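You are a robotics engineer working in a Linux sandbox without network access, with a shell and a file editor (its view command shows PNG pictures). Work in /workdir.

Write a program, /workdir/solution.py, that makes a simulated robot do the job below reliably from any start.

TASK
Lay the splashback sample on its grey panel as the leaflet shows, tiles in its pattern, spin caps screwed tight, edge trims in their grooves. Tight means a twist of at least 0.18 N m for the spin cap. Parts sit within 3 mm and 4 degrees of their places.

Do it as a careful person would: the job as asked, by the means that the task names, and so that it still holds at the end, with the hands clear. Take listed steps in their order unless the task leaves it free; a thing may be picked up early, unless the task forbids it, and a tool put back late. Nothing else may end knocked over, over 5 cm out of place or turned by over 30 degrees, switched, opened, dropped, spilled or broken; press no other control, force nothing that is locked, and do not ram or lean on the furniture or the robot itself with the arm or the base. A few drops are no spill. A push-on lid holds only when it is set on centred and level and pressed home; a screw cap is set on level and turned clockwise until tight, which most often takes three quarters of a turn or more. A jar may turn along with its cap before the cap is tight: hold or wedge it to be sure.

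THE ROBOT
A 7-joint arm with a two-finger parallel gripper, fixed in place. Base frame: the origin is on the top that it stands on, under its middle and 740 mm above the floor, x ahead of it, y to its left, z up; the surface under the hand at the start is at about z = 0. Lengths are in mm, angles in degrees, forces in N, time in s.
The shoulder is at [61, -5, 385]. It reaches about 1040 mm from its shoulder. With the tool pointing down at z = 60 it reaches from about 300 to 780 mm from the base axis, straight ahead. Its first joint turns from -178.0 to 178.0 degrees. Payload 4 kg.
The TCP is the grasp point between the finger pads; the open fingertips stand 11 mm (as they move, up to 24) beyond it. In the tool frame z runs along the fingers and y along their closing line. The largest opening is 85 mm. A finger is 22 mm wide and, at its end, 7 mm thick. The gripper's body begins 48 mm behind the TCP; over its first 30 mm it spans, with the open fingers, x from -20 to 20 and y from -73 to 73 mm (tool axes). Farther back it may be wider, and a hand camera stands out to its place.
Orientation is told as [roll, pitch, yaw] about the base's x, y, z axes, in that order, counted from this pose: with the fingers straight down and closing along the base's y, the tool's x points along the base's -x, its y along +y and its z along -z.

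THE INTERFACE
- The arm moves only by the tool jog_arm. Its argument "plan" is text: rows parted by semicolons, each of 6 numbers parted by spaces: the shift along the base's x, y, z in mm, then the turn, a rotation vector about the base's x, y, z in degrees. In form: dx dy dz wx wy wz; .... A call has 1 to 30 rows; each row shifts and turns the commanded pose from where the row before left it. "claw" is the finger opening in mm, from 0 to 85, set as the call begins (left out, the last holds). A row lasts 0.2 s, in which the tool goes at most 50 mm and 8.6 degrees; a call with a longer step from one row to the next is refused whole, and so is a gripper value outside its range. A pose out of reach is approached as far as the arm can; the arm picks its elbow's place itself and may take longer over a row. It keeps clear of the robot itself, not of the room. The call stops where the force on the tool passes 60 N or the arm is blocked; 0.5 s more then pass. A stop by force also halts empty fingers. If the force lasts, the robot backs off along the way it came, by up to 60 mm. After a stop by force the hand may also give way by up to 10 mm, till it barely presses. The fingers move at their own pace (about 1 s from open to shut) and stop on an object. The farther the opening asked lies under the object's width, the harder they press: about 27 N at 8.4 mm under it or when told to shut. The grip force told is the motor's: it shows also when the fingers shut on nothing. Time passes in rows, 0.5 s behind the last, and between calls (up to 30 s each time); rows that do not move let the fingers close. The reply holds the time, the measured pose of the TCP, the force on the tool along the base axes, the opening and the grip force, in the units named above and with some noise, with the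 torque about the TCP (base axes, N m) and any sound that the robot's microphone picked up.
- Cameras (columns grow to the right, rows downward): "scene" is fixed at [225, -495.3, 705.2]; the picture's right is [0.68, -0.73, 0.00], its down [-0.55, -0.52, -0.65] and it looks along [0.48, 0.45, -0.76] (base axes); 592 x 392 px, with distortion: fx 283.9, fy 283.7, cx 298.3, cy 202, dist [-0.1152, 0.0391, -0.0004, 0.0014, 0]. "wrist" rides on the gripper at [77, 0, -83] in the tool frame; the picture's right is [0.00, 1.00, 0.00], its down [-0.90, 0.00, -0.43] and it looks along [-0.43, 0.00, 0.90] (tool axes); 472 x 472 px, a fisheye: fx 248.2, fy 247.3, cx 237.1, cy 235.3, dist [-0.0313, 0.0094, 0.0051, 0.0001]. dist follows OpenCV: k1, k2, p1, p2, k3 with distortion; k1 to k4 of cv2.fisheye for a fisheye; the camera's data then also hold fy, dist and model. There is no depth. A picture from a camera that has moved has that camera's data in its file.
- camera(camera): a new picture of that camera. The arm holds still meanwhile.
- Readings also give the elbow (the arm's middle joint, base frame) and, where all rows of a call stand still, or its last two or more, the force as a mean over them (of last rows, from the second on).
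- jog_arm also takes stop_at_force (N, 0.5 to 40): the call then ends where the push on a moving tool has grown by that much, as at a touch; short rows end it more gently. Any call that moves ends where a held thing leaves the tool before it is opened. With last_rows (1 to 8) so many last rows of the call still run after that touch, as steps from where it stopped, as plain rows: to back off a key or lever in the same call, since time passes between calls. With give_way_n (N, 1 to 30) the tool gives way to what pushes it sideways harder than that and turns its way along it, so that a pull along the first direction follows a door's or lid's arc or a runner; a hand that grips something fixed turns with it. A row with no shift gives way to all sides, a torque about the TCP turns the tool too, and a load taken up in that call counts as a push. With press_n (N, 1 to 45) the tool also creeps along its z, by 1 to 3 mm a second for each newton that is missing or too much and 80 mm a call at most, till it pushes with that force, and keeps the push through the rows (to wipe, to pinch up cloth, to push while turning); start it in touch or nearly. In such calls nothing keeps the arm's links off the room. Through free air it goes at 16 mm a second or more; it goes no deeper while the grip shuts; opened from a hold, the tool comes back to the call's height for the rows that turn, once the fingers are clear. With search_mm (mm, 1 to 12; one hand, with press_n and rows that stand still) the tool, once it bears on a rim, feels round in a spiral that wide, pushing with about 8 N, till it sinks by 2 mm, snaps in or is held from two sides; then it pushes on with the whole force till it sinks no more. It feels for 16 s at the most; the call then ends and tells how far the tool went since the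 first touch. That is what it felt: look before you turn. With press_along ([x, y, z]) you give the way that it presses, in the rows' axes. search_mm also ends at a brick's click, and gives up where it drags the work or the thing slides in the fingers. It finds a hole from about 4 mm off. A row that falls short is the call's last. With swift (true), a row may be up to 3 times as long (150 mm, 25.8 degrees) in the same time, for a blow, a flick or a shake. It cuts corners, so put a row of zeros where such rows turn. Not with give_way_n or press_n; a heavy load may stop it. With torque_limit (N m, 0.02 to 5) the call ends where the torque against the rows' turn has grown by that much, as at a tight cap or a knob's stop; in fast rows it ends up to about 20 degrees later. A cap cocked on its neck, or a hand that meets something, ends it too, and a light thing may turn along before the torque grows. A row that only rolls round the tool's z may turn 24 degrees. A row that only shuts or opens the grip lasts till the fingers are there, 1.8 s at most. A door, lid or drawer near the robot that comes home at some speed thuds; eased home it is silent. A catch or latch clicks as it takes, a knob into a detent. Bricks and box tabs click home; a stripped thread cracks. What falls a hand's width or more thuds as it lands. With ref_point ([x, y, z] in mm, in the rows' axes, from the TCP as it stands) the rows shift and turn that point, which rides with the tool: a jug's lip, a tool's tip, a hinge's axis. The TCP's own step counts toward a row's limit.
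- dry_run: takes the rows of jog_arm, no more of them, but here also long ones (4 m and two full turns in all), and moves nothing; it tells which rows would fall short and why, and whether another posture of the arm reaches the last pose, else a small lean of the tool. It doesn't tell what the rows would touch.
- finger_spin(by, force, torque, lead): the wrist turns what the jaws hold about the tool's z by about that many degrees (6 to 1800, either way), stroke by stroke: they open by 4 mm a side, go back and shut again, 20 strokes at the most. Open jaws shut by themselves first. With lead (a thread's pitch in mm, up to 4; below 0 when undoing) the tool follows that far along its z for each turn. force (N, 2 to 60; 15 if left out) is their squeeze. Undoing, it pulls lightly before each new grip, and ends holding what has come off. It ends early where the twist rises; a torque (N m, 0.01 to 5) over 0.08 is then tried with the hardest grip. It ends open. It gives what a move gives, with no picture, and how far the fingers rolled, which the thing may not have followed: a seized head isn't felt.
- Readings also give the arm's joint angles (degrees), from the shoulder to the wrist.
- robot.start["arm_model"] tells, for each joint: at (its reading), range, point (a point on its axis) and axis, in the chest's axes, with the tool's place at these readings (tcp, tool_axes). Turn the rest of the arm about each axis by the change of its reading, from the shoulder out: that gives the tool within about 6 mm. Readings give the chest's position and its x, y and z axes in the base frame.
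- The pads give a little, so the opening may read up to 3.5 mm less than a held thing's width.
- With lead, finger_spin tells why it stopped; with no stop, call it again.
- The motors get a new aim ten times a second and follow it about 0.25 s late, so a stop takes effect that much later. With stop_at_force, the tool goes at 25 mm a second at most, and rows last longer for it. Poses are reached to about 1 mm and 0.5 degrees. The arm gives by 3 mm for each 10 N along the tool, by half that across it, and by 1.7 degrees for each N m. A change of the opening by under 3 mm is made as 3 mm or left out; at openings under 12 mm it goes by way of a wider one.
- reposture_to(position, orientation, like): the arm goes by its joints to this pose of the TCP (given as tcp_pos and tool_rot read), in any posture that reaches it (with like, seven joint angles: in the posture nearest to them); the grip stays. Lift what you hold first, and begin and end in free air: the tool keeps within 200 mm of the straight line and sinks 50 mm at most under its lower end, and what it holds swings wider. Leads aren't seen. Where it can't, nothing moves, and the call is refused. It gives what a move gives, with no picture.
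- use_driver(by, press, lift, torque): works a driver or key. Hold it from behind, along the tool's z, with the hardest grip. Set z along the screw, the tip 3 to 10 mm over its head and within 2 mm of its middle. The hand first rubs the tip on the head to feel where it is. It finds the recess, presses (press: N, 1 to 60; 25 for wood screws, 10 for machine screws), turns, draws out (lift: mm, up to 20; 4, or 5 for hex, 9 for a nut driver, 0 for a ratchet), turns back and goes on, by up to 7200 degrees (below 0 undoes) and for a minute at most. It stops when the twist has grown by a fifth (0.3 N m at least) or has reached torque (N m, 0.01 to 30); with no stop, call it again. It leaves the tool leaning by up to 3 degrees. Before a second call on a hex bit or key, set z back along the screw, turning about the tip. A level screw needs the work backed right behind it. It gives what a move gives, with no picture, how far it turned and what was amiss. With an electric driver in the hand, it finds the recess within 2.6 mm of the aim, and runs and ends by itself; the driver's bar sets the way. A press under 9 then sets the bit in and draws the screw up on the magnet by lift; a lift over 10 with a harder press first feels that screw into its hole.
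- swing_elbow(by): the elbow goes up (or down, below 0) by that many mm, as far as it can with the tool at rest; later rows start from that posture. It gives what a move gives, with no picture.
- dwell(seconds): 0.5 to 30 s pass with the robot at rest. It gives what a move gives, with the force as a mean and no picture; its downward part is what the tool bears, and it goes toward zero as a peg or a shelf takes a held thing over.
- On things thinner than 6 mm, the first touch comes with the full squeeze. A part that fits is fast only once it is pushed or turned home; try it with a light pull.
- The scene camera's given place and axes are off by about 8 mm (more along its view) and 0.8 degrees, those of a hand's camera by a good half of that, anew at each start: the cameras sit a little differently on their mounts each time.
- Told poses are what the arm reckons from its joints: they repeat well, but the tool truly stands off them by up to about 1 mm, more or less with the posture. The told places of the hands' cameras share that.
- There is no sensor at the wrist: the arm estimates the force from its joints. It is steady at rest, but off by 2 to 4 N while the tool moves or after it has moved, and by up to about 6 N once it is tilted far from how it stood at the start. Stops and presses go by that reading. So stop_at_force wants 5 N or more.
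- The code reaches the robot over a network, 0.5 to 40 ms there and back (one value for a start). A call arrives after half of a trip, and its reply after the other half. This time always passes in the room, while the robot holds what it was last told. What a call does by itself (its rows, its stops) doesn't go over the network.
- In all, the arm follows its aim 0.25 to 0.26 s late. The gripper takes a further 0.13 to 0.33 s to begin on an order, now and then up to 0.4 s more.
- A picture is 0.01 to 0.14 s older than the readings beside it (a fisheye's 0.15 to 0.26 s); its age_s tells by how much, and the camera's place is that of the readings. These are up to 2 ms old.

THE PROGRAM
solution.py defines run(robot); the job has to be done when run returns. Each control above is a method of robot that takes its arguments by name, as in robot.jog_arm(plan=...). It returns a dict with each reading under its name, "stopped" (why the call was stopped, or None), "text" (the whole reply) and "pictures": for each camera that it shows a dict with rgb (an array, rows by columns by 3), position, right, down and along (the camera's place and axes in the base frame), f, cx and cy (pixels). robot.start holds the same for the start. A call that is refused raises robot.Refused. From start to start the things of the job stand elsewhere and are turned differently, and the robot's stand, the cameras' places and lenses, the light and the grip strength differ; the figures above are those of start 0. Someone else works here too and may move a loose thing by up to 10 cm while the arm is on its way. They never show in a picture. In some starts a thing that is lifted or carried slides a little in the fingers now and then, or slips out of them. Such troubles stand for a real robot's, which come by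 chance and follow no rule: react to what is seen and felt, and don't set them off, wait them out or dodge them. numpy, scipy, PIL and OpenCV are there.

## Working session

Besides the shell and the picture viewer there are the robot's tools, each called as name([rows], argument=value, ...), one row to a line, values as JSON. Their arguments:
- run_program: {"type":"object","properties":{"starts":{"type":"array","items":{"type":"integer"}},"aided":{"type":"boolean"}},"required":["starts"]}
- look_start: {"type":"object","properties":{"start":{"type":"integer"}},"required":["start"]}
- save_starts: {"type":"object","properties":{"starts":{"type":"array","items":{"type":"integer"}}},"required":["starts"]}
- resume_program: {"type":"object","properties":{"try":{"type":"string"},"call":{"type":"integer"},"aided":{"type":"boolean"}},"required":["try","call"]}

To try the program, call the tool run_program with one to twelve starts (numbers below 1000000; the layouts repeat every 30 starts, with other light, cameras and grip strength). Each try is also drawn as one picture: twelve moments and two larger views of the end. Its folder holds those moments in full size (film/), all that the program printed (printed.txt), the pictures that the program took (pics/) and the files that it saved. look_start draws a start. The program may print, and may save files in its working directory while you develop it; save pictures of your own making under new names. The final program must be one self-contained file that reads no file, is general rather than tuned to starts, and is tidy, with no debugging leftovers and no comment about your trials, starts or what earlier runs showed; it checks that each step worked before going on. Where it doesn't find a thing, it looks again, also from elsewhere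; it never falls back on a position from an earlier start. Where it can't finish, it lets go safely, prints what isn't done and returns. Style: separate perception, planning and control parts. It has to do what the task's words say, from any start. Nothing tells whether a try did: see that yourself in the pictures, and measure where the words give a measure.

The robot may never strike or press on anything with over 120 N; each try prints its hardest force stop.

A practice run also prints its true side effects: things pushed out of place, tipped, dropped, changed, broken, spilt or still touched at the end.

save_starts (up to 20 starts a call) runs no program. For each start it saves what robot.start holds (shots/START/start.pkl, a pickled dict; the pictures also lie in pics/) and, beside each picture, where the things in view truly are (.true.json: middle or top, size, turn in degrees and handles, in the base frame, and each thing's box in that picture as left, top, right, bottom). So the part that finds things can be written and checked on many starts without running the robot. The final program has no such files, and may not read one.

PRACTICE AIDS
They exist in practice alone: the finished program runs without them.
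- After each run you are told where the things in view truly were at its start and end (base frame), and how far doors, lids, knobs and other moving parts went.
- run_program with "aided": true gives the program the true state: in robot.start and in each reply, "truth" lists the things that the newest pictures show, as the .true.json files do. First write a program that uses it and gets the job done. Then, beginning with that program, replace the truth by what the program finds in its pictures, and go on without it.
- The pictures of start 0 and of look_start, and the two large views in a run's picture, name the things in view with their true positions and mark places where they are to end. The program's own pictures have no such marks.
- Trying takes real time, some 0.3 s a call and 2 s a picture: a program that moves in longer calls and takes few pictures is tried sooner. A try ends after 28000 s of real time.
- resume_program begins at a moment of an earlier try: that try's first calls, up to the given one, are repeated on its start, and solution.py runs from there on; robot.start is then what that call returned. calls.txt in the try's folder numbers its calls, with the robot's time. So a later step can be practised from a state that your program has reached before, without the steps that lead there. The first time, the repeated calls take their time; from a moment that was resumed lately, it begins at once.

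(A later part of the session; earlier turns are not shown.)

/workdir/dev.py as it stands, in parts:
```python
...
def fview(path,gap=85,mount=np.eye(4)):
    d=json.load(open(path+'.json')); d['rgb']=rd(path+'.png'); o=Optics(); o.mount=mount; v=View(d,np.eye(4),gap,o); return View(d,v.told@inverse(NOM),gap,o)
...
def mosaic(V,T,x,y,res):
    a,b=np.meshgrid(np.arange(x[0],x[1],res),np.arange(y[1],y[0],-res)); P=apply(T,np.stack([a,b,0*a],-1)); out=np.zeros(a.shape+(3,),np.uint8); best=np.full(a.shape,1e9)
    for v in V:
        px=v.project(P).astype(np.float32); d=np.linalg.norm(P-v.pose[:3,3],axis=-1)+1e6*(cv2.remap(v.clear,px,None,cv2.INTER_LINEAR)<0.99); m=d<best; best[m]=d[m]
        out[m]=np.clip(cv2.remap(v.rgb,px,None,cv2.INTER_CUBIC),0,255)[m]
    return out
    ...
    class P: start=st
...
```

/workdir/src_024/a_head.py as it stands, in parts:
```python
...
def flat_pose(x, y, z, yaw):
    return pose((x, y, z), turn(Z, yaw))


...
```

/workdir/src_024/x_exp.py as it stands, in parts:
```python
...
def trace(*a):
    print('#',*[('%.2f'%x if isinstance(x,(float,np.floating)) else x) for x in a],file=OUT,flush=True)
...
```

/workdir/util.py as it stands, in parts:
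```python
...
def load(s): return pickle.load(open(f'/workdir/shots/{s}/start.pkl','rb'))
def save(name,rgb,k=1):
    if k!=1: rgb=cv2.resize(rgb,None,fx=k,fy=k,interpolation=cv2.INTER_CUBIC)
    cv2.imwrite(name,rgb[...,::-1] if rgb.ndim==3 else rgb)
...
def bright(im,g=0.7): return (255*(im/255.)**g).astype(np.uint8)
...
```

View /workdir/runs/024_start324/film.png

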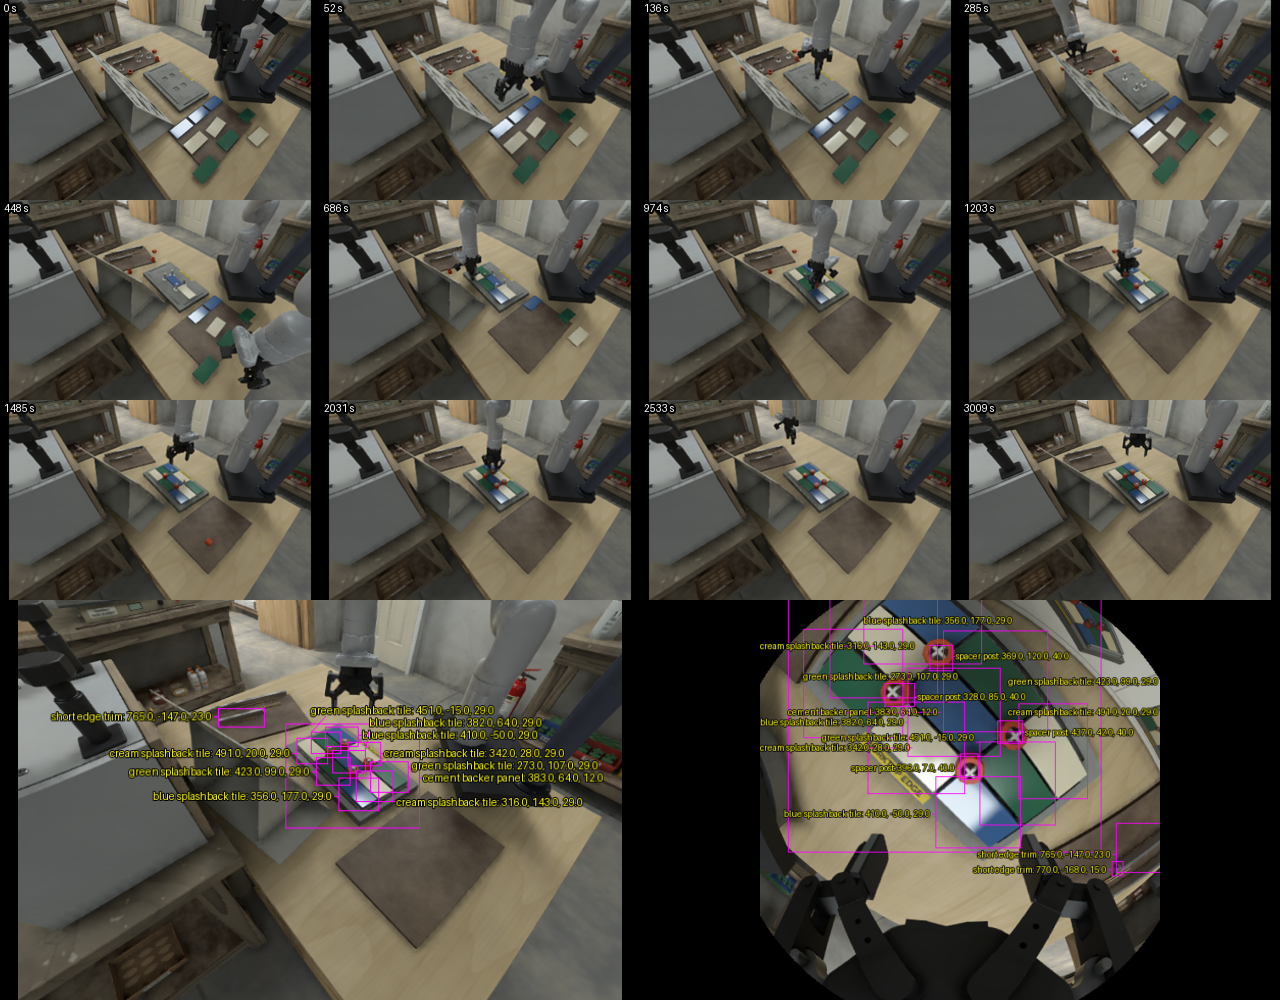

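```bash
cd /workdir && cat src/l_route.py src/k_kin.py dev.py; cat mkr.py
```

```text
@functools.lru_cache(None)
def hand_points(gap, step):
    boxes = hand_boxes(gap)
    return np.concatenate([box.surface(step if box.high[2] > -15 else 2.5 * step) for box in boxes])


ARM_RADIUS = 65.0
JOINT_COST = np.array([1, 1, 1.5, 1, 1.5, 1.5, 0.7]) / 200


class Router:
    """Finds postures for tool poses, and ways between them that keep clear of the room."""

    def __init__(self, kinematics, room):
        self.kinematics, self.room = kinematics, room

    def options(self, tools, near):
        """For each tool pose its cheapest posture, coming from the joint angles `near`, and the cost."""
        q, strain = self.kinematics.postures(tools)
        cost = strain + np.abs(q - near) @ JOINT_COST
        pick = np.arange(len(q)), cost.argmin(1)
        return q[pick], cost[pick]

    def clearances(self, q, body):
        """For each row of joint angles, the clearance of the arm and of the points `body` on its tool."""
        obstacles, tall = self.room.obstacles(), self.room.tall_things()
        for tool, link, mast in zip(self.kinematics.forward(q)[0], self.kinematics.links(q), self.kinematics.from_mast(q)):
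            yield min(clearance(apply(tool, body), obstacles), clearance(link, tall, 100) - ARM_RADIUS, mast - 75)

    def _clear(self, way, body):
        """Whether the way keeps its distance from all things; near its ends it may be as close as the ends are."""
        q = np.concatenate([np.linspace(a, b, int(np.abs(b - a).max() / 3) + 2) for a, b in zip(way, way[1:])])
        first, last = self.clearances(q[[0, -1]], body)
        steps = np.arange(len(q))
        gain = 2 * np.maximum(steps - 1.5, 0)
        needed = np.minimum(18, np.minimum(first - 2 + gain, last - 2 + gain[::-1]))
        order = np.argsort(steps % 4, kind="stable")
        return all(gap >= least for gap, least in zip(self.clearances(q[order], body), needed[order]))

    def _via(self, q, body, level, radius=None):
        """A posture near q with the body above the level, and the tool upright at that distance from the base if one is given; as a list."""
        T = self.kinematics.forward(q[None])[0][0]
        if radius:
            T = pointing_down(unit(T[:3, 3] * (1, 1, 0)) * radius + Z * T[2, 3], np.degrees(np.arctan2(-T[0, 1], T[1, 1])))
        rise = max(0, level - apply(T, body)[:, 2].min())
        if not radius and rise < 3:
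            return [q]
        found, cost = self.options(shifted(T, Z * rise), q)
        return [found[0]] if np.isfinite(cost[0]) else []

    def _exit(self, q, body):
        """The postures that lead from q to where the hand is free to rise: out from under the robot's foot plate, if need be."""
        T = self.kinematics.forward(q[None])[0][0]
        steps = [turn(Z, a) @ unit(T[:3, 3] * (1, 1, 0)) * d for d in (35, 70, 110) for a in (0, 40, -40, 80, -80)]
        found, cost = self.options(np.array([shifted(T, step + Z * 4) for step in steps]), q)
        ways = [[q]] + [[q, out] for out in found[np.isfinite(cost)]]
        return next((way for way in ways if self._clear(way + (self._via(way[-1], body, 180) or way[-1:]), body)), [q])

    def _ways(self, a, b, body):
        """Ways from a to b, the low ones first: what slips from the fingers there does not fall far."""
        yield [a, b]
        leave, arrive = self._exit(a, body), self._exit(b, body)[::-1]
        a, b = leave[-1], arrive[0]
        for level in (55, 84, 105, 135, 200, 290, 370):
            up, down = self._via(a, body, level), self._via(b, body, level)
            for shares, radii in (((), [None]), ((0.33, 0.67), [None]), ((0.5,), (480, 400, 340)), ((0.25,), (480, 400)),
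                                  ((0.2, 0.7), (400, 340)), ((0, 1), [400]), ((0, 0.5, 1), (400, 340, 480))):
                for radius in radii:
                    yield leave + up + [q for share in shares for q in self._via(a + (b - a) * share, body, level, radius)] + down + arrive

    def route(self, a, b, body):
        """Postures that lead from a to b in short legs, or None."""
        for way in self._ways(a, b, body):
            if self._clear(way, body):
                legs = [(p, q) for p, q in zip(way, way[1:]) if np.abs(q - p).max() > 0.01]
                return [stop for p, q in legs for stop in np.linspace(p, q, int(np.abs(q - p)[:6].max() / 70) + 2)[1:]]
        return None

    def viewpoints(self, point, height, near, body, yaws=None):
        """Postures that put the camera about `height` over the point, with the tool near one of the yaws; the best first."""
        outward = unit((point - self.kinematics.shoulder) * (1, 1, 0))
        tools, penalty = [], []
        for turned, rise, out, lean in itertools.product(range(-150, 181, 30), (0, 50, 110), (0, 70, -70, 150), (0, 20)):
            yaw = turned + (yaws[0] if yaws else 0)
            R = turn(np.cross(Z, outward), lean) @ turn(Z, yaw) @ TOOL_DOWN
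            tools.append(pose(point + Z * (height + rise) + outward * out - R @ CAMERA, R))
            off = min(abs((yaw - wanted + 180) % 360 - 180) for wanted in yaws or [yaw])
            penalty.append(rise / 35 + abs(out) / 50 + lean / 12 + off / 25)
        q, cost = self.options(np.array(tools), near)
        cost += penalty
        return (q[k] for k in np.argsort(cost) if np.isfinite(cost[k]) and next(self.clearances(q[k, None], body)) >= 22)

class Kinematics:
    """Joint angles for tool poses, one answer for each place of the elbow and flip of the wrist."""
    SWIVELS = np.array([0, 15, -15, 30, -30, 45, -45, 60, -60, 75, -75], float)
    MAST = np.array([-55.0, 172.0])        # the upright pole on the robot's own foot plate

    def __init__(self, start):
        model, chest = start["arm_model"], np.array(start["chest position"])
        self.axes, self.points = unit(model["axis"]), np.array(model["point"]) + chest
        self.at, self.limits = np.array(model["at"]), np.array(model["range"])
        self.shunned = []       # postures that the arm has failed to get to
        self.tool = pose(np.array(model["tcp"]) + chest, np.array(model["tool_axes"]).T)
        tool, joints = self.forward(np.zeros((1, 7)))
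        self.shoulder = np.r_[joints[0, 0, :2], joints[0, 1, 2]]
        self.upper, self.fore, self.hand = np.diff(np.r_[joints[0, [1, 3, 5], 2], tool[0, 2, 3]])

    def forward(self, q):
        """Tool poses and a point on each joint for the rows of joint angles q."""
        R, p, joints = np.tile(np.eye(3), (len(q), 1, 1)), np.zeros((len(q), 3)), []
        for axis, point, change in zip(self.axes, self.points, (q - self.at).T):
            joints.append(R @ point + p)
            R = R @ Rotation.from_rotvec(np.outer(change, axis), degrees=True).as_matrix()
            p = joints[-1] - R @ point
        T = np.tile(np.eye(4), (len(q), 1, 1))
        T[:, :3, :3], T[:, :3, 3] = R @ self.tool[:3, :3], R @ self.tool[:3, 3] + p
        return T, np.stack(joints, 1)

    def links(self, q):
        """Points along the middle of the arm, from above the shoulder to the flange."""
        joints = self.forward(q)[1][:, [1, 3, 5, 6]]
        share = np.array([0.25, 0.5, 0.75, 1])[:, None]
        return (joints[:, :-1, None] * (1 - share) + joints[:, 1:, None] * share).reshape(len(q), -1, 3)[:, 1:]

    def from_mast(self, q):
        return np.linalg.norm(self.links(q)[..., :2] - self.MAST, axis=2).min(1)

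    def _solve(self, wrist, R, swivel, flip):
        reach = np.linalg.norm(wrist - self.shoulder, axis=1)
        line = unit(wrist - self.shoulder)
        side = unit(np.cross(Z, line))
        rise = np.arccos(np.clip((self.upper ** 2 + reach ** 2 - self.fore ** 2) / (2 * self.upper * reach), -1, 1))
        out = np.cos(swivel)[:, None] * np.cross(line, side) + np.sin(swivel)[:, None] * side
        upper = np.cos(rise)[:, None] * line + np.sin(rise)[:, None] * out
        fore = unit(line * reach[:, None] - upper * self.upper)
        ahead = np.where(np.sum(upper[:, :2] * line[:, :2], 1) < 0, -1, 1)
        q1, q2 = np.arctan2(ahead * upper[:, 1], ahead * upper[:, 0]), ahead * np.arccos(upper[:, 2])
        arm = Rotation.from_euler("ZY", np.c_[q1, q2])
        local = arm.inv().apply(fore)
        q3, q4 = np.arctan2(local[:, 1], local[:, 0]), np.arccos(np.clip(local[:, 2], -1, 1))
        W = (arm * Rotation.from_euler("ZY", np.c_[q3, q4])).inv().as_matrix() @ R @ turn(Z, 180)
        q5, q6 = np.arctan2(flip * W[:, 1, 2], flip * W[:, 0, 2]), flip * np.arccos(np.clip(W[:, 2, 2], -1, 1))
        q7 = np.arctan2(flip * W[:, 2, 1], -flip * W[:, 2, 0])
        return np.degrees(np.c_[q1, q2, -q3, q4, -q5, q6, -q7])

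    def postures(self, tools):
        """Joint angles (poses, choices, 7) and the strain of each, which is infinite where out of reach."""
        tools, choices = np.reshape(tools, (-1, 4, 4)), 2 * len(self.SWIVELS)
        T = np.repeat(tools, choices, 0)
        swivel = np.tile(np.radians(self.SWIVELS), 2 * len(tools))
        flip = np.tile(np.repeat([1, -1], len(self.SWIVELS)), len(tools))
        wrist = T[:, :3, 3] - self.hand * T[:, :3, 2]
        q = self._solve(wrist, T[:, :3, :3], swivel, flip)
        q = self._solve(2 * wrist - self.forward(q)[1][:, 5], T[:, :3, :3], swivel, flip)
        room = np.minimum(q - self.limits[:, 0], self.limits[:, 1] - q)
        strain = np.sum(np.clip(1 - room / [30, 20, 30, 6, 35, 20, 35], 0, None) ** 2, 1) * 4
        wrist_freedom = np.hypot(np.sin(np.radians(q[:, 5])), 0.4 * np.cos(np.radians(q[:, 4])))
        strain += 8 * np.clip(1 - wrist_freedom / 0.45, 0, None) ** 2 + 2 * np.clip(1 - np.abs(q[:, 1]) / 15, 0, None)
        strain += 1.3 * np.abs(swivel) + 0.5 * (flip < 0) + np.clip(1 - q[:, 3] / 25, 0, None) * 3
        strain += sum(3 * (np.abs(q - other).max(1) < 10) for other in self.shunned[-20:])
        strain[np.any(room < [5, 5, 5, 1, 8, 4, 8], 1) | (q[:, 3] < 10)] = np.inf
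        mast = self.from_mast(q) * (q[:, 0] < 120)      # the arm cannot get past it
        strain += np.where(mast < 110, np.inf, 2 * np.clip((170 - mast) / 60, 0, None) ** 2)
        return q.reshape(-1, choices, 7), strain.reshape(-1, choices)

import glob,pickle,json,time,sys
from util import rd,save,mont,bright,grid,cam,Cam,load
exec(''.join(open(f).read() for f in sorted(glob.glob('/workdir/src/[a-w]_*.py'))))
np.set_printoptions(precision=2,suppress=True,linewidth=170)
def toolT(s): return pose(s['tcp_pos'],Rotation.from_euler('xyz',s['tool_rot'],degrees=True).as_matrix()@TOOL_DOWN)
def mkview(l,o): return View(l['pic'],toolT(l['state']),round(min(85,l['state']['finger_gap'])),o)
NOM=pose([77.2,0,-83.1],np.array([[0,1,0],[-0.9027,0,-0.4303],[-0.4303,0,0.9027]]).T)
def fview(path,gap=85,mount=np.eye(4)):
    d=json.load(open(path+'.json')); d['rgb']=rd(path+'.png'); o=Optics(); o.mount=mount; v=View(d,np.eye(4),gap,o); return View(d,v.told@inverse(NOM),gap,o)
def draw(view,items,k=3,crop=None,g=0.7,pad=25):
    im=cv2.resize(bright(view.rgb.astype(np.uint8),g),None,fx=k,fy=k,interpolation=cv2.INTER_CUBIC); allp=[]
    for shape,T in items:
        e=shape.visible(inverse(T)[:3,:3]@view.pose[:3,3]+inverse(T)[:3,3]); p=view.project(apply(T,e[:,0])); allp.append(p)
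        for u in (p+0.5)*k-0.5:
            if 0<=u[0]<im.shape[1]-1 and 0<=u[1]<im.shape[0]-1: im[int(round(u[1])),int(round(u[0]))]=(0,255,0) if k<5 else (0,255,0); cv2.circle(im,(int(round(u[0])),int(round(u[1]))),1 if k>4 else 0,(0,255,0),-1)
    if crop:
        c=(np.mean([allp[0].min(0),allp[0].max(0)],0)*k).astype(int) if len(allp[0]) else np.array([236*k]*2); h=crop*k//2
        im=cv2.copyMakeBorder(im,h,h,h,h,0); c=np.clip(c,0,472*k-1); im=im[c[1]:c[1]+2*h,c[0]:c[0]+2*h]
    return im
def ortho(view,T,x,y,res):
    a,b=np.meshgrid(np.arange(x[0],x[1],res),np.arange(y[1],y[0],-res))
    return np.clip(cv2.remap(view.rgb,view.project(apply(T,np.stack([a,b,0*a],-1))).astype(np.float32),None,cv2.INTER_CUBIC),0,255).astype(np.uint8)
def getrun(s,run=None):
    d=sorted(glob.glob(f'/workdir/runs/{run or "*"}_start{s}/log.pkl'))[-1]; R=pickle.load(open(d,'rb'))
    o=R['optics']=Optics(); o.mount=R.get('mount',np.eye(4)); R['views']=[mkview(l,o) for l in R['log']]
    for v,l in zip(R['views'],R['log']): v.tag=l['tag']
    if 'grey' in R: o.grey=R['grey']
    elif 'panel' in R: o.grey=chroma(shade([v for v in R['views'] if v.tag=='cal'],apply(R['panel'],lattice(range(-140,141,10),range(-70,71,10),[0]))))
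    return R
def truth(s):
    out={}
    for c in ('scene','wrist'):
        for t in json.load(open(f'/workdir/shots/{s%30}/pics/000_{c}.true.json'))['things']: out[(t['name'],tuple(t['centre']))]=t
    return list(out.values())
def mosaic(V,T,x,y,res):
    a,b=np.meshgrid(np.arange(x[0],x[1],res),np.arange(y[1],y[0],-res)); P=apply(T,np.stack([a,b,0*a],-1)); out=np.zeros(a.shape+(3,),np.uint8); best=np.full(a.shape,1e9)
    for v in V:
        px=v.project(P).astype(np.float32); d=np.linalg.norm(P-v.pose[:3,3],axis=-1)+1e6*(cv2.remap(v.clear,px,None,cv2.INTER_LINEAR)<0.99); m=d<best; best[m]=d[m]
        out[m]=np.clip(cv2.remap(v.rgb,px,None,cv2.INTER_CUBIC),0,255)[m]
    return out
def jobat(run,s,key):
    R=pickle.load(open(f'/workdir/runs/{run}_start{s}/log.pkl','rb')); S=R['snaps'][key] if key is not None else R
    st=pickle.load(open(f'/workdir/shots/{int(s)%30}/start.pkl','rb'))
    class P: start=st
    job=Job(P()); r=job.room; r.panel,r.leaflet,r.unexplored=S['panel'],S['leaflet'],0.0; r.trays=list(zip((TILE_TRAY,PARTS_TRAY),S['trays']))
    job.slots=slots_for({(-1, -1): 'green', (-1, 0): 'cream', (-1, 1): 'blue', (0, -1): 'cream', (0, 0): 'blue', (0, 1): 'green', (1, -1): 'blue', (1, 0): 'green', (1, 1): 'cream'})
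    job.arm.optics.mount,job.arm.optics.grey=S['mount'],S['grey']
    for k,T,sc,sl in S['parts']:
        p=Part(k,T,sc); p.slot=next((x for x in job.slots if x.name==sl),None); r.parts.append(p)
    job.log=R['log']; job.view=lambda i: mkview(R['log'][i],job.arm.optics)
    return job
def trace(*a): print('#',*[('%.2f'%x if isinstance(x,(float,np.floating)) else x) for x in a])
# mkr.py run start snapname expfile : builds solution.py with an embedded snapshot
import sys,pickle,base64,zlib,glob,subprocess
run,s,name,exp=sys.argv[1:5]
R=pickle.load(open(f'/workdir/runs/{run}_start{s}/log.pkl','rb')); S=R['snaps'][name] if name!='end' else {k:v for k,v in R.items() if k not in('log','snaps')}
st=pickle.load(open(f'/workdir/shots/{int(s)%30}/start.pkl','rb'))
S['start']=R.get('start') or {k:st[k] for k in('arm_model','chest position')}
print('call',S['call'])
open('/workdir/_r.py','w').write('SNAP=pickle.loads(zlib.decompress(base64.b64decode(%r)))\n'%base64.b64encode(zlib.compress(pickle.dumps(S)))+open(exp).read())
subprocess.run(['/workdir/mk.sh','_r.py'])
```

```bash
cd /workdir && cat > v24.py <<'EOF'
from dev import *
import os,re
run=sys.argv[1]; P=eval(sys.argv[2]); ims=[]
for s,(x,y,yaw) in P.items():
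    d=f'runs/{run}_start{s}/pics/'; fs=sorted((f[:-4] for f in os.listdir(d) if f.endswith('wrist.png')),key=lambda f:int(f.split('_')[0]))
    V=[fview(d+f) for f in fs[-3:]]
    im=bright(mosaic(V,flat_pose(x,y,33,yaw),(-195,195),(-115,115),0.62),0.8)
    cv2.putText(im,str(s),(4,18),0,0.6,(255,255,0),2); ims.append(im)
while len(ims)%2: ims.append(ims[0]*0)
for k in range(0,len(ims),6):
    g=ims[k:k+6]; save(f'v/end{run}_{k//6}.png',np.vstack([np.hstack(g[i:i+2]) for i in range(0,len(g),2)]))
EOF
grep -n "def save" util.py; python3 v24.py 024 "{320:(334,166,-90),321:(308,175,-85),322:(349,64,-89),323:(360,-42,-138),325:(296,175,-93),326:(361,43,-43),327:(332,169,-45),328:(335,115,-90),329:(426,90,-45),330:(263,117,-80),331:(259,126,-90)}"; ls v/end024*
```

```text
3:def save(name,rgb,k=1):
v/end024_0.png
v/end024_1.png
```

View /workdir/v/end024_0.png

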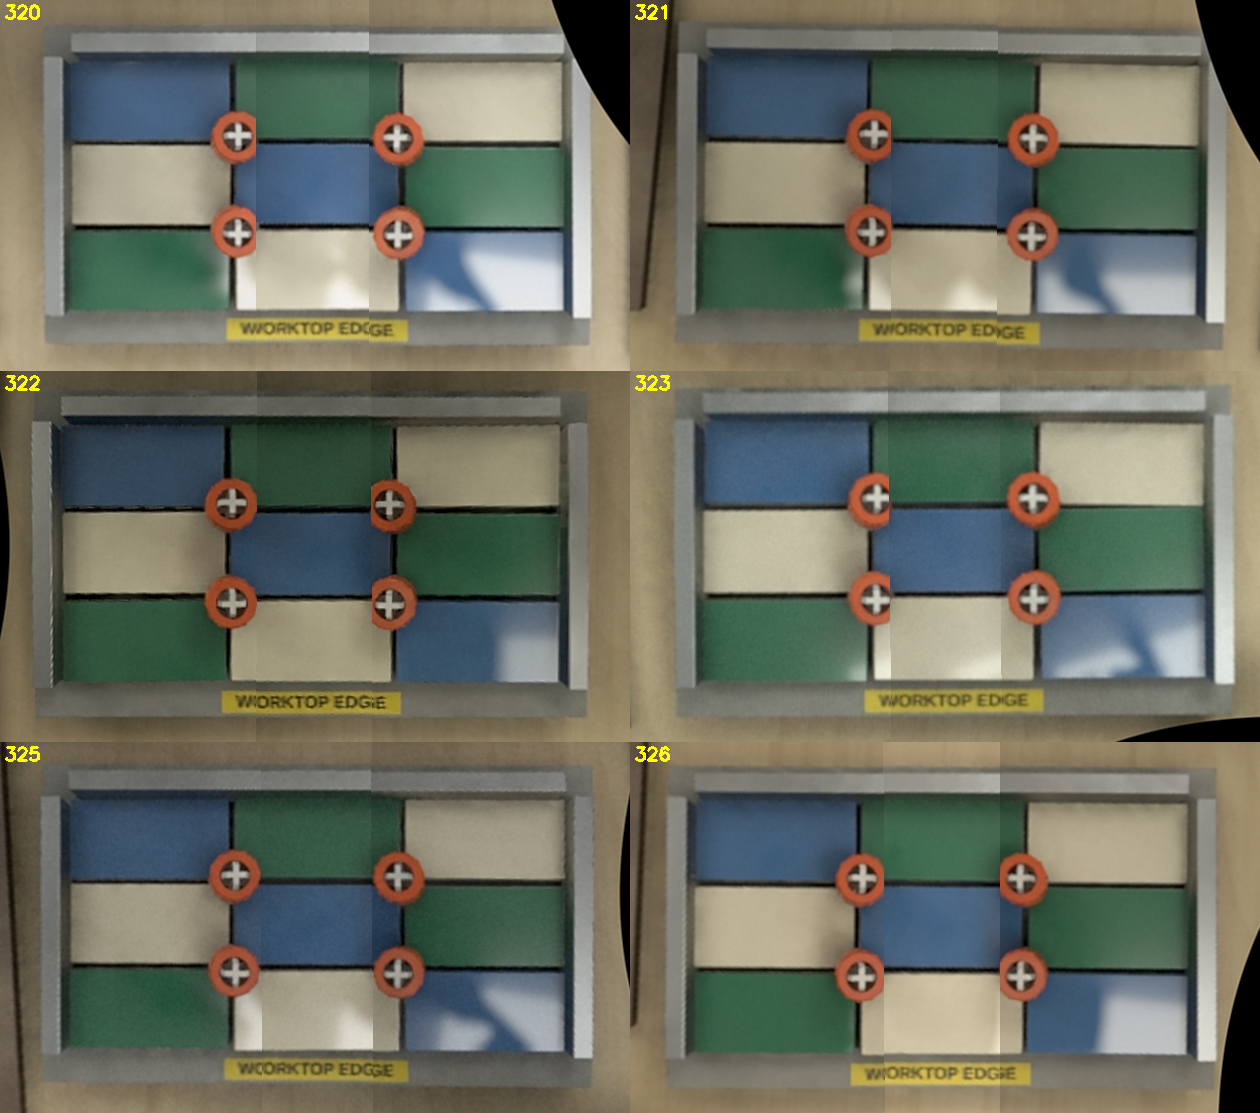

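View /workdir/v/end024_1.png

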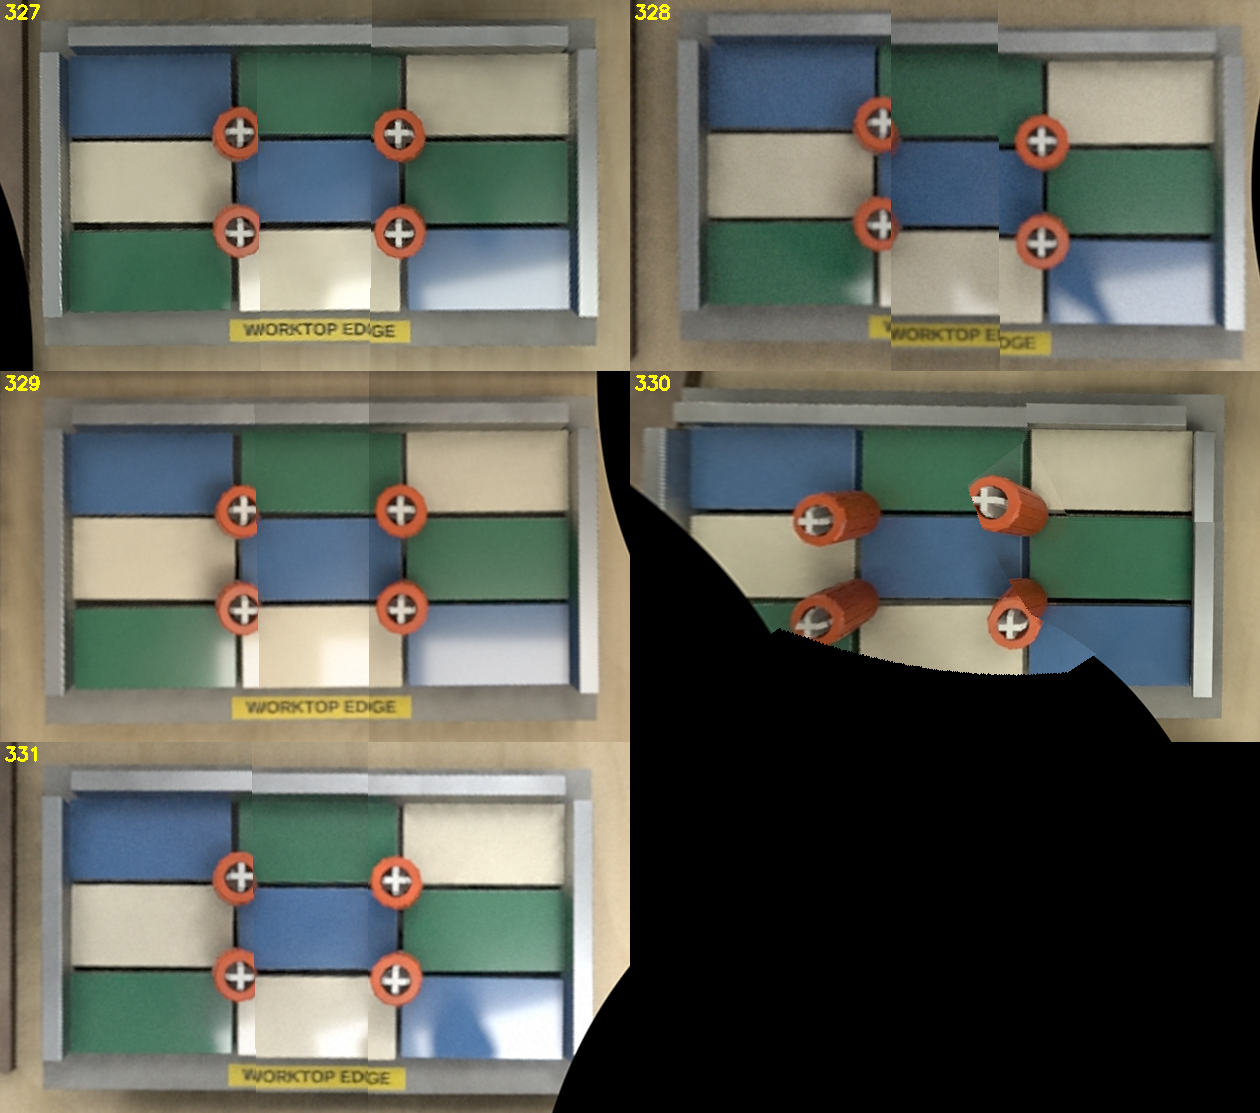

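```bash
cd /workdir && python3 - <<'EOF'
import glob,re
import numpy as np
out=[]
for f in sorted(glob.glob('runs/02[23]_start*/trace.txt')):
    L=open(f).read().splitlines(); last=[]
    for i,l in enumerate(L):
        if 'stroke' in l.split()[:3]: last.append(l)
        elif 'cap' in l.split()[:3] and last and not any('stroke' in m for m in L[i+1:i+2]):
            out.append((f[5:17],last[-3:])); last=[]
print(len(out))
for o in out[:4]: print(o)
t=[[abs(float(re.findall(r'-?\d+\.?\d*',l)[-1])) for l in ls] for _,ls in out]
print(np.sort([max(x) for x in t]).round(2))
print(np.sort([x[-1] for x in t]).round(2))
EOF
awk '{t=$2; if (t-p>12) print prev" -> "$0; p=t; prev=$0}' runs/024_start324/calls.txt | tail -32; cat src/x_exp.py
```

```text
193
('022_start210', ['# stroke 120 [-0.02, 0.0, 0.08]', '# stroke 120 [-0.02, 0.12, 0.01]', '# stroke 120 [0.11, -0.11, 0.04]'])
('022_start210', ['# stroke 120 [-0.14, 0.14, 0.04]', '# stroke 120 [-0.18, 0.23, 0.04]', '# stroke 120 [-0.16, 0.19, 0.17]'])
('022_start210', ['# stroke 120 [-0.4, 0.04, 0.26]', '# stroke 8.58 [-0.08, 0.19, -0.21]', '# stroke 73.48 [0.1, 0.05, -0.05]'])
('022_start210', ['# stroke 120 [0.16, 0.12, 0.04]', '# stroke 120 [-0.15, 0.27, 0.05]', '# stroke 120 [0.12, 0.09, 0.11]'])
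[0.01 0.03 0.03 0.04 0.05 0.05 0.05 0.05 0.05 0.06 0.06 0.06 0.06 0.07
 0.07 0.07 0.07 0.08 0.08 0.08 0.08 0.08 0.09 0.09 0.09 0.09 0.09 0.09
 0.09 0.1  0.1  0.1  0.1  0.1  0.1  0.1  0.11 0.11 0.11 0.11 0.11 0.11
 0.11 0.11 0.11 0.11 0.11 0.12 0.12 0.12 0.12 0.12 0.12 0.12 0.12 0.13
 0.13 0.13 0.13 0.13 0.13 0.13 0.13 0.13 0.13 0.13 0.14 0.14 0.14 0.14
 0.14 0.14 0.14 0.15 0.15 0.15 0.15 0.15 0.15 0.15 0.16 0.16 0.16 0.16
 0.16 0.16 0.16 0.16 0.16 0.16 0.16 0.16 0.17 0.17 0.17 0.17 0.17 0.17
 0.17 0.17 0.17 0.17 0.18 0.18 0.18 0.18 0.18 0.18 0.19 0.19 0.2  0.2
 0.2  0.2  0.2  0.2  0.2  0.21 0.21 0.21 0.21 0.21 0.22 0.22 0.22 0.22
 0.22 0.22 0.23 0.23 0.23 0.24 0.24 0.24 0.24 0.24 0.24 0.24 0.24 0.25
 0.25 0.25 0.25 0.26 0.26 0.26 0.27 0.27 0.27 0.27 0.27 0.27 0.27 0.28
 0.28 0.28 0.28 0.29 0.29 0.3  0.3  0.3  0.3  0.31 0.31 0.31 0.31 0.31
 0.31 0.32 0.32 0.33 0.33 0.33 0.34 0.36 0.37 0.37 0.37 0.38 0.39 0.39
 0.39 0.39 0.4  0.4  0.42 0.44 0.46 0.47 0.48 0.49 0.49]
[0.   0.   0.   0.   0.   0.01 0.01 0.01 0.01 0.01 0.01 0.01 0.01 0.02
 0.02 0.02 0.02 0.02 0.03 0.03 0.03 0.04 0.04 0.04 0.04 0.04 0.04 0.04
 0.04 0.04 0.04 0.05 0.05 0.05 0.05 0.05 0.05 0.05 0.05 0.05 0.06 0.06
 0.06 0.06 0.06 0.06 0.06 0.06 0.06 0.06 0.06 0.06 0.07 0.07 0.07 0.07
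 0.07 0.07 0.07 0.07 0.08 0.08 0.08 0.08 0.08 0.08 0.08 0.08 0.08 0.09
 0.09 0.09 0.09 0.09 0.09 0.09 0.1  0.1  0.1  0.1  0.1  0.1  0.1  0.1
 0.1  0.1  0.1  0.11 0.11 0.11 0.11 0.11 0.11 0.11 0.11 0.11 0.11 0.11
 0.12 0.12 0.12 0.12 0.12 0.12 0.12 0.12 0.12 0.13 0.13 0.13 0.13 0.13
 0.13 0.14 0.14 0.14 0.14 0.14 0.14 0.15 0.15 0.15 0.15 0.15 0.15 0.15
 0.15 0.16 0.16 0.16 0.16 0.16 0.16 0.16 0.16 0.17 0.17 0.17 0.17 0.17
 0.18 0.18 0.18 0.18 0.19 0.19 0.19 0.19 0.2  0.2  0.2  0.21 0.21 0.21
 0.21 0.21 0.22 0.22 0.22 0.22 0.24 0.25 0.25 0.27 0.27 0.27 0.27 0.27
 0.27 0.28 0.28 0.28 0.28 0.28 0.29 0.3  0.3  0.3  0.32 0.32 0.33 0.33
 0.34 0.34 0.35 0.36 0.37 0.38 0.39 0.44 0.47 0.48 0.49]
52 81.8 s camera -> 53 112.5 s jog_arm
231 366.7 s camera -> 232 380.9 s reposture_to
575 893.7 s camera -> 576 924.5 s jog_arm
879 1490.2 s camera -> 880 1508.2 s reposture_to
888 1515.0 s camera -> 889 1545.7 s jog_arm
1198 2136.2 s camera -> 1199 2150.5 s reposture_to
1210 2172.5 s camera -> 1211 2186.8 s reposture_to
1222 2208.3 s camera -> 1223 2220.9 s reposture_to
1234 2244.4 s camera -> 1235 2266.3 s jog_arm
1243 2277.4 s camera -> 1244 2296.8 s reposture_to
1252 2303.3 s camera -> 1253 2328.2 s reposture_to
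1268 2351.4 s camera -> 1269 2372.8 s reposture_to
1274 2379.1 s camera -> 1275 2392.0 s reposture_to
1289 2418.3 s camera -> 1290 2431.0 s reposture_to
1299 2452.3 s camera -> 1300 2465.2 s reposture_to
1311 2484.3 s camera -> 1312 2508.8 s reposture_to
1317 2516.1 s camera -> 1318 2532.6 s jog_arm
1326 2543.8 s camera -> 1327 2572.4 s jog_arm
1335 2583.3 s camera -> 1336 2597.9 s reposture_to
1344 2604.8 s camera -> 1345 2635.5 s jog_arm
1362 2653.2 s camera -> 1363 2677.8 s jog_arm
1380 2695.8 s camera -> 1381 2726.5 s jog_arm
1398 2744.3 s camera -> 1399 2774.7 s jog_arm
1416 2792.6 s camera -> 1417 2816.2 s jog_arm
1434 2833.9 s camera -> 1435 2864.3 s jog_arm
1452 2882.2 s camera -> 1453 2910.7 s jog_arm
1470 2928.7 s camera -> 1471 2958.9 s jog_arm
1488 2976.8 s camera -> 1489 3007.6 s jog_arm

import re, pickle, time, traceback, base64, zlib
LOG=[]; TAG=['']; OUT=open('trace.txt','w'); NCALL=[0]
def trace(*a):
    print('#',*[('%.2f'%x if isinstance(x,(float,np.floating)) else x) for x in a],file=OUT,flush=True)
def look(self):
    self.command("dwell", seconds=0.5)
    o=self.robot.camera(camera="wrist"); NCALL[0]+=1
    LOG.append(dict(pic=o['pictures']['wrist'],state={k:v for k,v in self.state.items() if k not in('pictures','truth')},tag=TAG[0],truth=o.get('truth'),call=NCALL[0]))
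    print('   pic',len(LOG)-1,file=OUT)
    return View(o["pictures"]["wrist"], self.tool, round(self.gap), self.optics)
Arm.look=look
_command=Arm.command
def command(self,name,**k):
    NCALL[0]+=1
    try: r=_command(self,name,**k)
    except self.robot.Refused as e:
        print('   REFUSED',name,np.round(k.get('position',0)),np.round(k.get('like',0)),e,file=OUT); raise
    s=self.state; extra=[l for l in s['text'].split('\n') if l.split(':')[0].strip() not in ('t','tcp_pos','tool_rot','force','torque','finger_gap','grip_force','joint angles','elbow','chest position','chest axes','')]
    if name!='dwell' or 'heard' in s['text']: print('  ',NCALL[0],name[:4],s['t'],s['tcp_pos'],s['tool_rot'],'F',s['force'],'M',s['torque'][2],'g',s['finger_gap'],s['grip_force'],np.round(s['joint angles']).astype(int).tolist() if name[0]=='r' else '',{a:b for a,b in k.items() if a not in('plan','position','orientation','like')} or '',r or '',re.sub(r'joints allow.*?\]|mean force.*?\]|the commanded pose.*?got\.?','',' '.join(extra))[:420],file=OUT,flush=True)
    return r
Arm.command=command
np.set_printoptions(precision=2,suppress=True,linewidth=170)
def snap(job):
    r=job.room
    return dict(panel=r.panel,leaflet=r.leaflet,trays=[T for _,T in r.trays],parts=[(p.kind,p.T,p.score,p.slot and p.slot.name) for p in r.parts],mount=job.arm.optics.mount,grey=job.arm.optics.grey,kinds=[s.kind for s in job.slots],call=NCALL[0],aim=job.arm.aim)
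PAT={(-1, -1): 'green', (-1, 0): 'cream', (-1, 1): 'blue', (0, -1): 'cream', (0, 0): 'blue', (0, 1): 'green', (1, -1): 'blue', (1, 0): 'green', (1, 1): 'cream'}
def restore(job,S):
    r=job.room; r.panel,r.leaflet,r.unexplored=S['panel'],S['leaflet'],0.0; r.trays=list(zip((TILE_TRAY,PARTS_TRAY),S['trays'])); job.slots=slots_for(PAT)
    job.arm.optics.mount,job.arm.optics.grey=S['mount'],S['grey']; job.arm.aim=S['aim']; NCALL[0]=S['call']; r.parts=[]
    for k,T,sc,sl in S['parts']:
        p=Part(k,T,sc); p.slot=next((s for s in job.slots if s.name==sl),None); r.parts.append(p)
SNAPS={}
def dump(job):
    pickle.dump(dict(log=LOG,snaps=SNAPS,**snap(job)),open('log.pkl','wb'))

def true_near(p,name=""):
    name="tile" if name in COLOURS else name
    tr=LOG[-1].get('truth') or []
    c=[t for t in tr if name in t['name']]
    if not c: return None
    t=min(c,key=lambda t:np.linalg.norm(np.array(t['centre'])-p)); return 'T%s y%d t%d'%(t['centre'],t['yaw'],t['tilt']) if np.linalg.norm(np.array(t['centre'])-p)<60 else None
def resumed(robot,call=None):
    st=dict(robot.start); st.update(SNAP['start'])
    class P:
        start=st; Refused=robot.Refused
        def __getattr__(s,n): return getattr(robot,n)
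    if 'tcp_pos' not in st: st.update({k:v for k,v in robot.dwell(seconds=0.5).items() if k!='pictures'})
    job=Job(P()); restore(job,SNAP)
    if call: job.arm.aim=job.arm.tool; NCALL[0]=call
    return job
def mark(job,slot):
    name=slot.name if slot else 'end'; TAG[0]=name; SNAPS.setdefault(name,snap(job)); SNAPS[NCALL[0]]=snap(job); trace('=====',name,NCALL[0])
def main(robot,job=None):
    try:
        if job: job.assemble()
        else:
            job=Job(robot); TAG[0]='high'; job.find_work(); TAG[0]='cal'; job.calibrate(); TAG[0]='survey'; job.survey(); prepare(job); job.assemble()
    except Trouble as t: print('Giving up',t); trace('GIVING UP',t)
    except Exception: traceback.print_exc(file=OUT); print(traceback.format_exc()[-200:])
    try: job.finish()
    except Exception: traceback.print_exc(file=OUT); print(traceback.format_exc()[-200:])
    dump(job)
def prepare(job): pass
```

```bash
cd /workdir; python3 - <<'EOF'
import glob,re,collections
import numpy as np
C=collections.Counter(); ex=[]
for f in sorted(glob.glob('runs/02[23]_start*/trace.txt')):
    L=[l for l in open(f).read().splitlines() if l.startswith('#')]; seq=[]
    for l in L:
        w=l.split()
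        if w[1]=='stroke': seq.append((float(w[2]),float(re.findall(r'-?\d+\.?\d*',l)[-1])))
        elif w[1]=='cap' and seq:
            h=float(re.findall(r'-?\d+\.?\d*',l)[-1])
            if h<3:
                full=max(t for t,_ in seq); n=sum(t<full-0.5 for t,_ in seq[-2:]); C[n]+=1
                if n<2: ex.append((f[5:17],h,seq))
            seq=[]
print(C)
for e in ex: print(e)
EOF
```

```text
Counter({2: 81, 1: 10, 0: 7})
('022_start210', 2.7, [(90.0, 0.16), (90.0, -0.02), (90.0, -0.03), (90.0, 0.01)])
('022_start213', -0.62, [(120.0, 0.07), (120.0, 0.11), (120.0, 0.09), (72.56, 0.23), (120.0, 0.16), (120.0, 0.06)])
('022_start226', -1.5, [(120.0, 0.03), (120.0, 0.03), (120.0, 0.0), (120.0, 0.05), (120.0, -0.1), (120.0, 0.24), (21.82, -0.15), (120.0, 0.26), (29.02, -0.06)])
('022_start229', 0.24, [(74.94, 0.26), (120.0, 0.26), (120.0, 0.19), (120.0, 0.12), (120.0, 0.25), (120.0, 0.12), (52.44, 0.12), (120.0, 0.49)])
('022_start230', 1.62, [(120.0, 0.18), (120.0, 0.18), (120.0, 0.13)])
('022_start231', 1.42, [(120.0, -0.15), (120.0, -0.15), (120.0, 0.08)])
('022_start231', 0.3, [(120.0, 0.17), (120.0, -0.11), (120.0, -0.01), (21.46, -0.37), (120.0, 0.34)])
('022_start231', -1.35, [(120.0, 0.08), (120.0, -0.13), (120.0, -0.09), (120.0, -0.12), (120.0, -0.17), (77.31, 0.07), (120.0, 0.11)])
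('022_start234', -1.06, [(120.0, 0.21), (120.0, 0.15), (120.0, 0.05), (120.0, -0.11), (120.0, 0.05), (120.0, -0.07), (19.36, -0.27)])
('022_start236', 0.27, [(120.0, 0.18), (120.0, 0.1), (120.0, 0.12)])
('023_start242', -0.85, [(120.0, -0.01), (120.0, 0.08), (120.0, 0.02), (120.0, 0.16), (120.0, -0.05), (120.0, 0.1)])
('023_start246', -0.33, [(120.0, 0.06), (120.0, 0.0), (120.0, 0.07), (120.0, 0.05), (120.0, 0.0), (120.0, 0.16), (119.0, 0.15)])
('023_start246', -2.22, [(120.0, 0.06), (120.0, 0.09), (120.0, -0.03), (120.0, 0.05), (120.0, 0.01), (120.0, 0.05)])
('023_start263', -1.89, [(120.0, 0.19), (120.0, 0.22), (120.0, 0.27), (120.0, 0.12), (120.0, 0.23), (120.0, 0.26), (92.89, 0.11), (120.0, 0.38)])
('023_start263', -1.05, [(120.0, 0.19), (120.0, 0.32), (120.0, 0.29), (120.0, 0.2), (120.0, 0.24), (117.84, 0.04), (120.0, 0.3)])
('023_start267', -0.84, [(120.0, -0.1), (120.0, -0.12), (120.0, -0.16), (120.0, -0.13), (120.0, -0.23), (120.0, 0.15), (58.2, -0.32)])
('023_start269', -1.6, [(120.0, 0.07), (120.0, 0.02), (120.0, 0.1), (120.0, 0.11), (120.0, 0.12), (120.0, 0.04), (13.27, -0.16)])
```

```bash
cd /workdir && cat > a31.py <<'EOF'
from dev import *
import os
d='runs/024_start324/pics/'; fs=sorted((f[:-4] for f in os.listdir(d) if f.endswith('wrist.png')),key=lambda f:int(f.split('_')[0]))
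sel=[f for f in fs if 1185<=int(f.split('_')[0])<=1365]
for f in sel:
    j=json.load(open(d+f+'.json')); print(f,np.round(j['position']),np.round(j['along'],2))
EOF
python3 a31.py
```

```text
1189_wrist [471.  22. 214.] [-0.42 -0.08 -0.91]
1196_wrist [472.  21. 153.] [-0.42 -0.08 -0.9 ]
1223_wrist [471.  21. 151.] [-0.42 -0.08 -0.9 ]
1257_wrist [472.  22. 154.] [-0.42 -0.08 -0.9 ]
1263_wrist [832. -65. 182.] [-0.33 -0.27 -0.9 ]
1266_wrist [707. -98. 182.] [ 0.27 -0.33 -0.9 ]
1270_wrist [ 650. -215.  182.] [ 0.33  0.28 -0.9 ]
1273_wrist [ 776. -183.  182.] [-0.28  0.33 -0.9 ]
1276_wrist [825. -46. 182.] [-0.33 -0.27 -0.9 ]
1279_wrist [698. -79. 183.] [ 0.27 -0.33 -0.9 ]
1282_wrist [ 642. -196.  183.] [ 0.33  0.27 -0.9 ]
1285_wrist [ 768. -163.  183.] [-0.27  0.33 -0.9 ]
1288_wrist [830. -93. 177.] [-0.34 -0.27 -0.9 ]
1291_wrist [ 718. -179.  177.] [ 0.07 -0.42 -0.9 ]
1294_wrist [ 606. -343.  177.] [ 0.33  0.28 -0.9 ]
1297_wrist [ 787. -265.  176.] [-0.27  0.33 -0.9 ]
1300_wrist [ 630. -122.  260.] [ 0.37  0.22 -0.9 ]
1303_wrist [ 621. -166.  220.] [-0.22  0.37 -0.9 ]
1310_wrist [582. -99. 220.] [-0.22  0.37 -0.9 ]
1313_wrist [591. -55. 181.] [ 0.37  0.22 -0.9 ]
1316_wrist [336. 117. 239.] [ 0.    0.43 -0.9 ]
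1319_wrist [427.  11. 239.] [ 0.    0.43 -0.9 ]
1322_wrist [382.  64. 239.] [ 0.    0.43 -0.9 ]
1325_wrist [638. -22. 180.] [ 0.21  0.37 -0.9 ]
1329_wrist [744.  45. 180.] [-0.38 -0.22 -0.9 ]
1335_wrist [678.   6. 220.] [-0.38 -0.22 -0.9 ]
1338_wrist [677.  51. 180.] [ 0.22 -0.37 -0.9 ]
1341_wrist [ 803. -100.  175.] [-0.37 -0.21 -0.9 ]
1344_wrist [ 744. -121.  175.] [-0.   -0.43 -0.9 ]
1348_wrist [ 668. -228.  175.] [ 0.37  0.22 -0.9 ]
1351_wrist [ 797. -216.  175.] [-0.21  0.37 -0.9 ]
1354_wrist [616. -31. 222.] [-0.28  0.32 -0.9 ]
1357_wrist [533. 148. 221.] [-0.32 -0.28 -0.9 ]
1360_wrist [366. 256. 221.] [ 0.28 -0.33 -0.9 ]
1363_wrist [450.  76. 221.] [ 0.32  0.28 -0.9 ]
```

```bash
cd /workdir && python3 - <<'EOF'
import glob,re,collections
import numpy as np
for f in sorted(glob.glob('runs/02[123]_start*/trace.txt')):
    L=[l for l in open(f).read().splitlines() if l.startswith('#')]; seq=[]; hs=[]; rounds=[]
    for l in L+['# ===== x']:
        w=l.split()
        if w[1]=='stroke': seq.append(float(w[2]))
        elif w[1]=='cap':
            h=float(re.findall(r'-?\d+\.?\d*(?:e-?\d+)?',l)[-1])
            rounds.append((seq,h)); seq=[]
        elif w[1]=='=====':
            if any(s for s,_ in rounds):
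                s,h=rounds[-1]; full=max(max(s,default=0) for s,_ in rounds)
                n=sum(t<full-0.5 for t in s[-2:])
                if n<2: print(f[5:17],' | '.join('%s -> %.1f'%('%.1fmm'%(sum(s)/120) if s else '',h) for s,h in rounds),[round(t) for t in s])
            rounds=[]; seq=[]
EOF
grep -n "spin cap" runs/023_start246/*.txt | head -3; python3 - <<'EOF'
import pickle
for s in (242,246):
    R=pickle.load(open(f'/workdir/runs/023_start{s}/log.pkl','rb'))
    for l in R['log'][-60:]:
        c=[(t['centre'],t['yaw']) for t in (l.get('truth') or []) if 'cap' in t['name']]
        if len(c)==4: print(s,c); break
    del R
EOF
```

```text
021_start198  -> 10.2 | 6.0mm -> 3.4 | 6.0mm -> -1.9 [120, 120, 120, 120, 120, 120]
022_start213  -> 9.7 | 6.0mm -> 3.1 | 5.6mm -> -0.6 [120, 120, 120, 73, 120, 120]
022_start226  -> 10.2 | 6.0mm -> 4.7 | 7.4mm -> -1.5 [120, 120, 120, 120, 120, 120, 22, 120, 29]
022_start229  -> 10.4 | 6.0mm -> 4.3 | 7.1mm -> 0.2 [75, 120, 120, 120, 120, 120, 52, 120]
022_start231  -> 12.1 | 6.0mm -> 6.5 | 3.0mm -> 1.4 | 4.2mm -> 0.3 [120, 120, 120, 21, 120]
022_start231  -> 11.1 | 6.0mm -> 3.9 | 6.6mm -> -1.4 [120, 120, 120, 120, 120, 77, 120]
022_start234  -> 9.7 | 6.0mm -> 3.5 | 6.2mm -> -1.1 [120, 120, 120, 120, 120, 120, 19]
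022_start236  -> -0.1 | 3.0mm -> 0.3 [120, 120, 120]
023_start242  -> 11.8 | 6.0mm -> 3.4 | 6.0mm -> -0.8 [120, 120, 120, 120, 120, 120]
023_start246  -> 10.5 | 6.0mm -> 4.0 | 7.0mm -> -0.3 [120, 120, 120, 120, 120, 120, 119]
023_start246  -> 10.8 | 6.0mm -> 3.3 | 6.0mm -> -2.2 [120, 120, 120, 120, 120, 120]
023_start263  -> 10.4 | 6.0mm -> 4.7 | 7.8mm -> -1.9 [120, 120, 120, 120, 120, 120, 93, 120]
023_start263  -> 11.9 | 6.0mm -> 3.6 | 7.0mm -> -1.1 [120, 120, 120, 120, 120, 118, 120]
023_start267  -> 10.2 | 6.0mm -> 3.9 | 6.5mm -> -0.8 [120, 120, 120, 120, 120, 120, 58]
023_start269  -> 10.4 | 6.0mm -> 3.6 | 6.1mm -> -1.6 [120, 120, 120, 120, 120, 120, 13]
```

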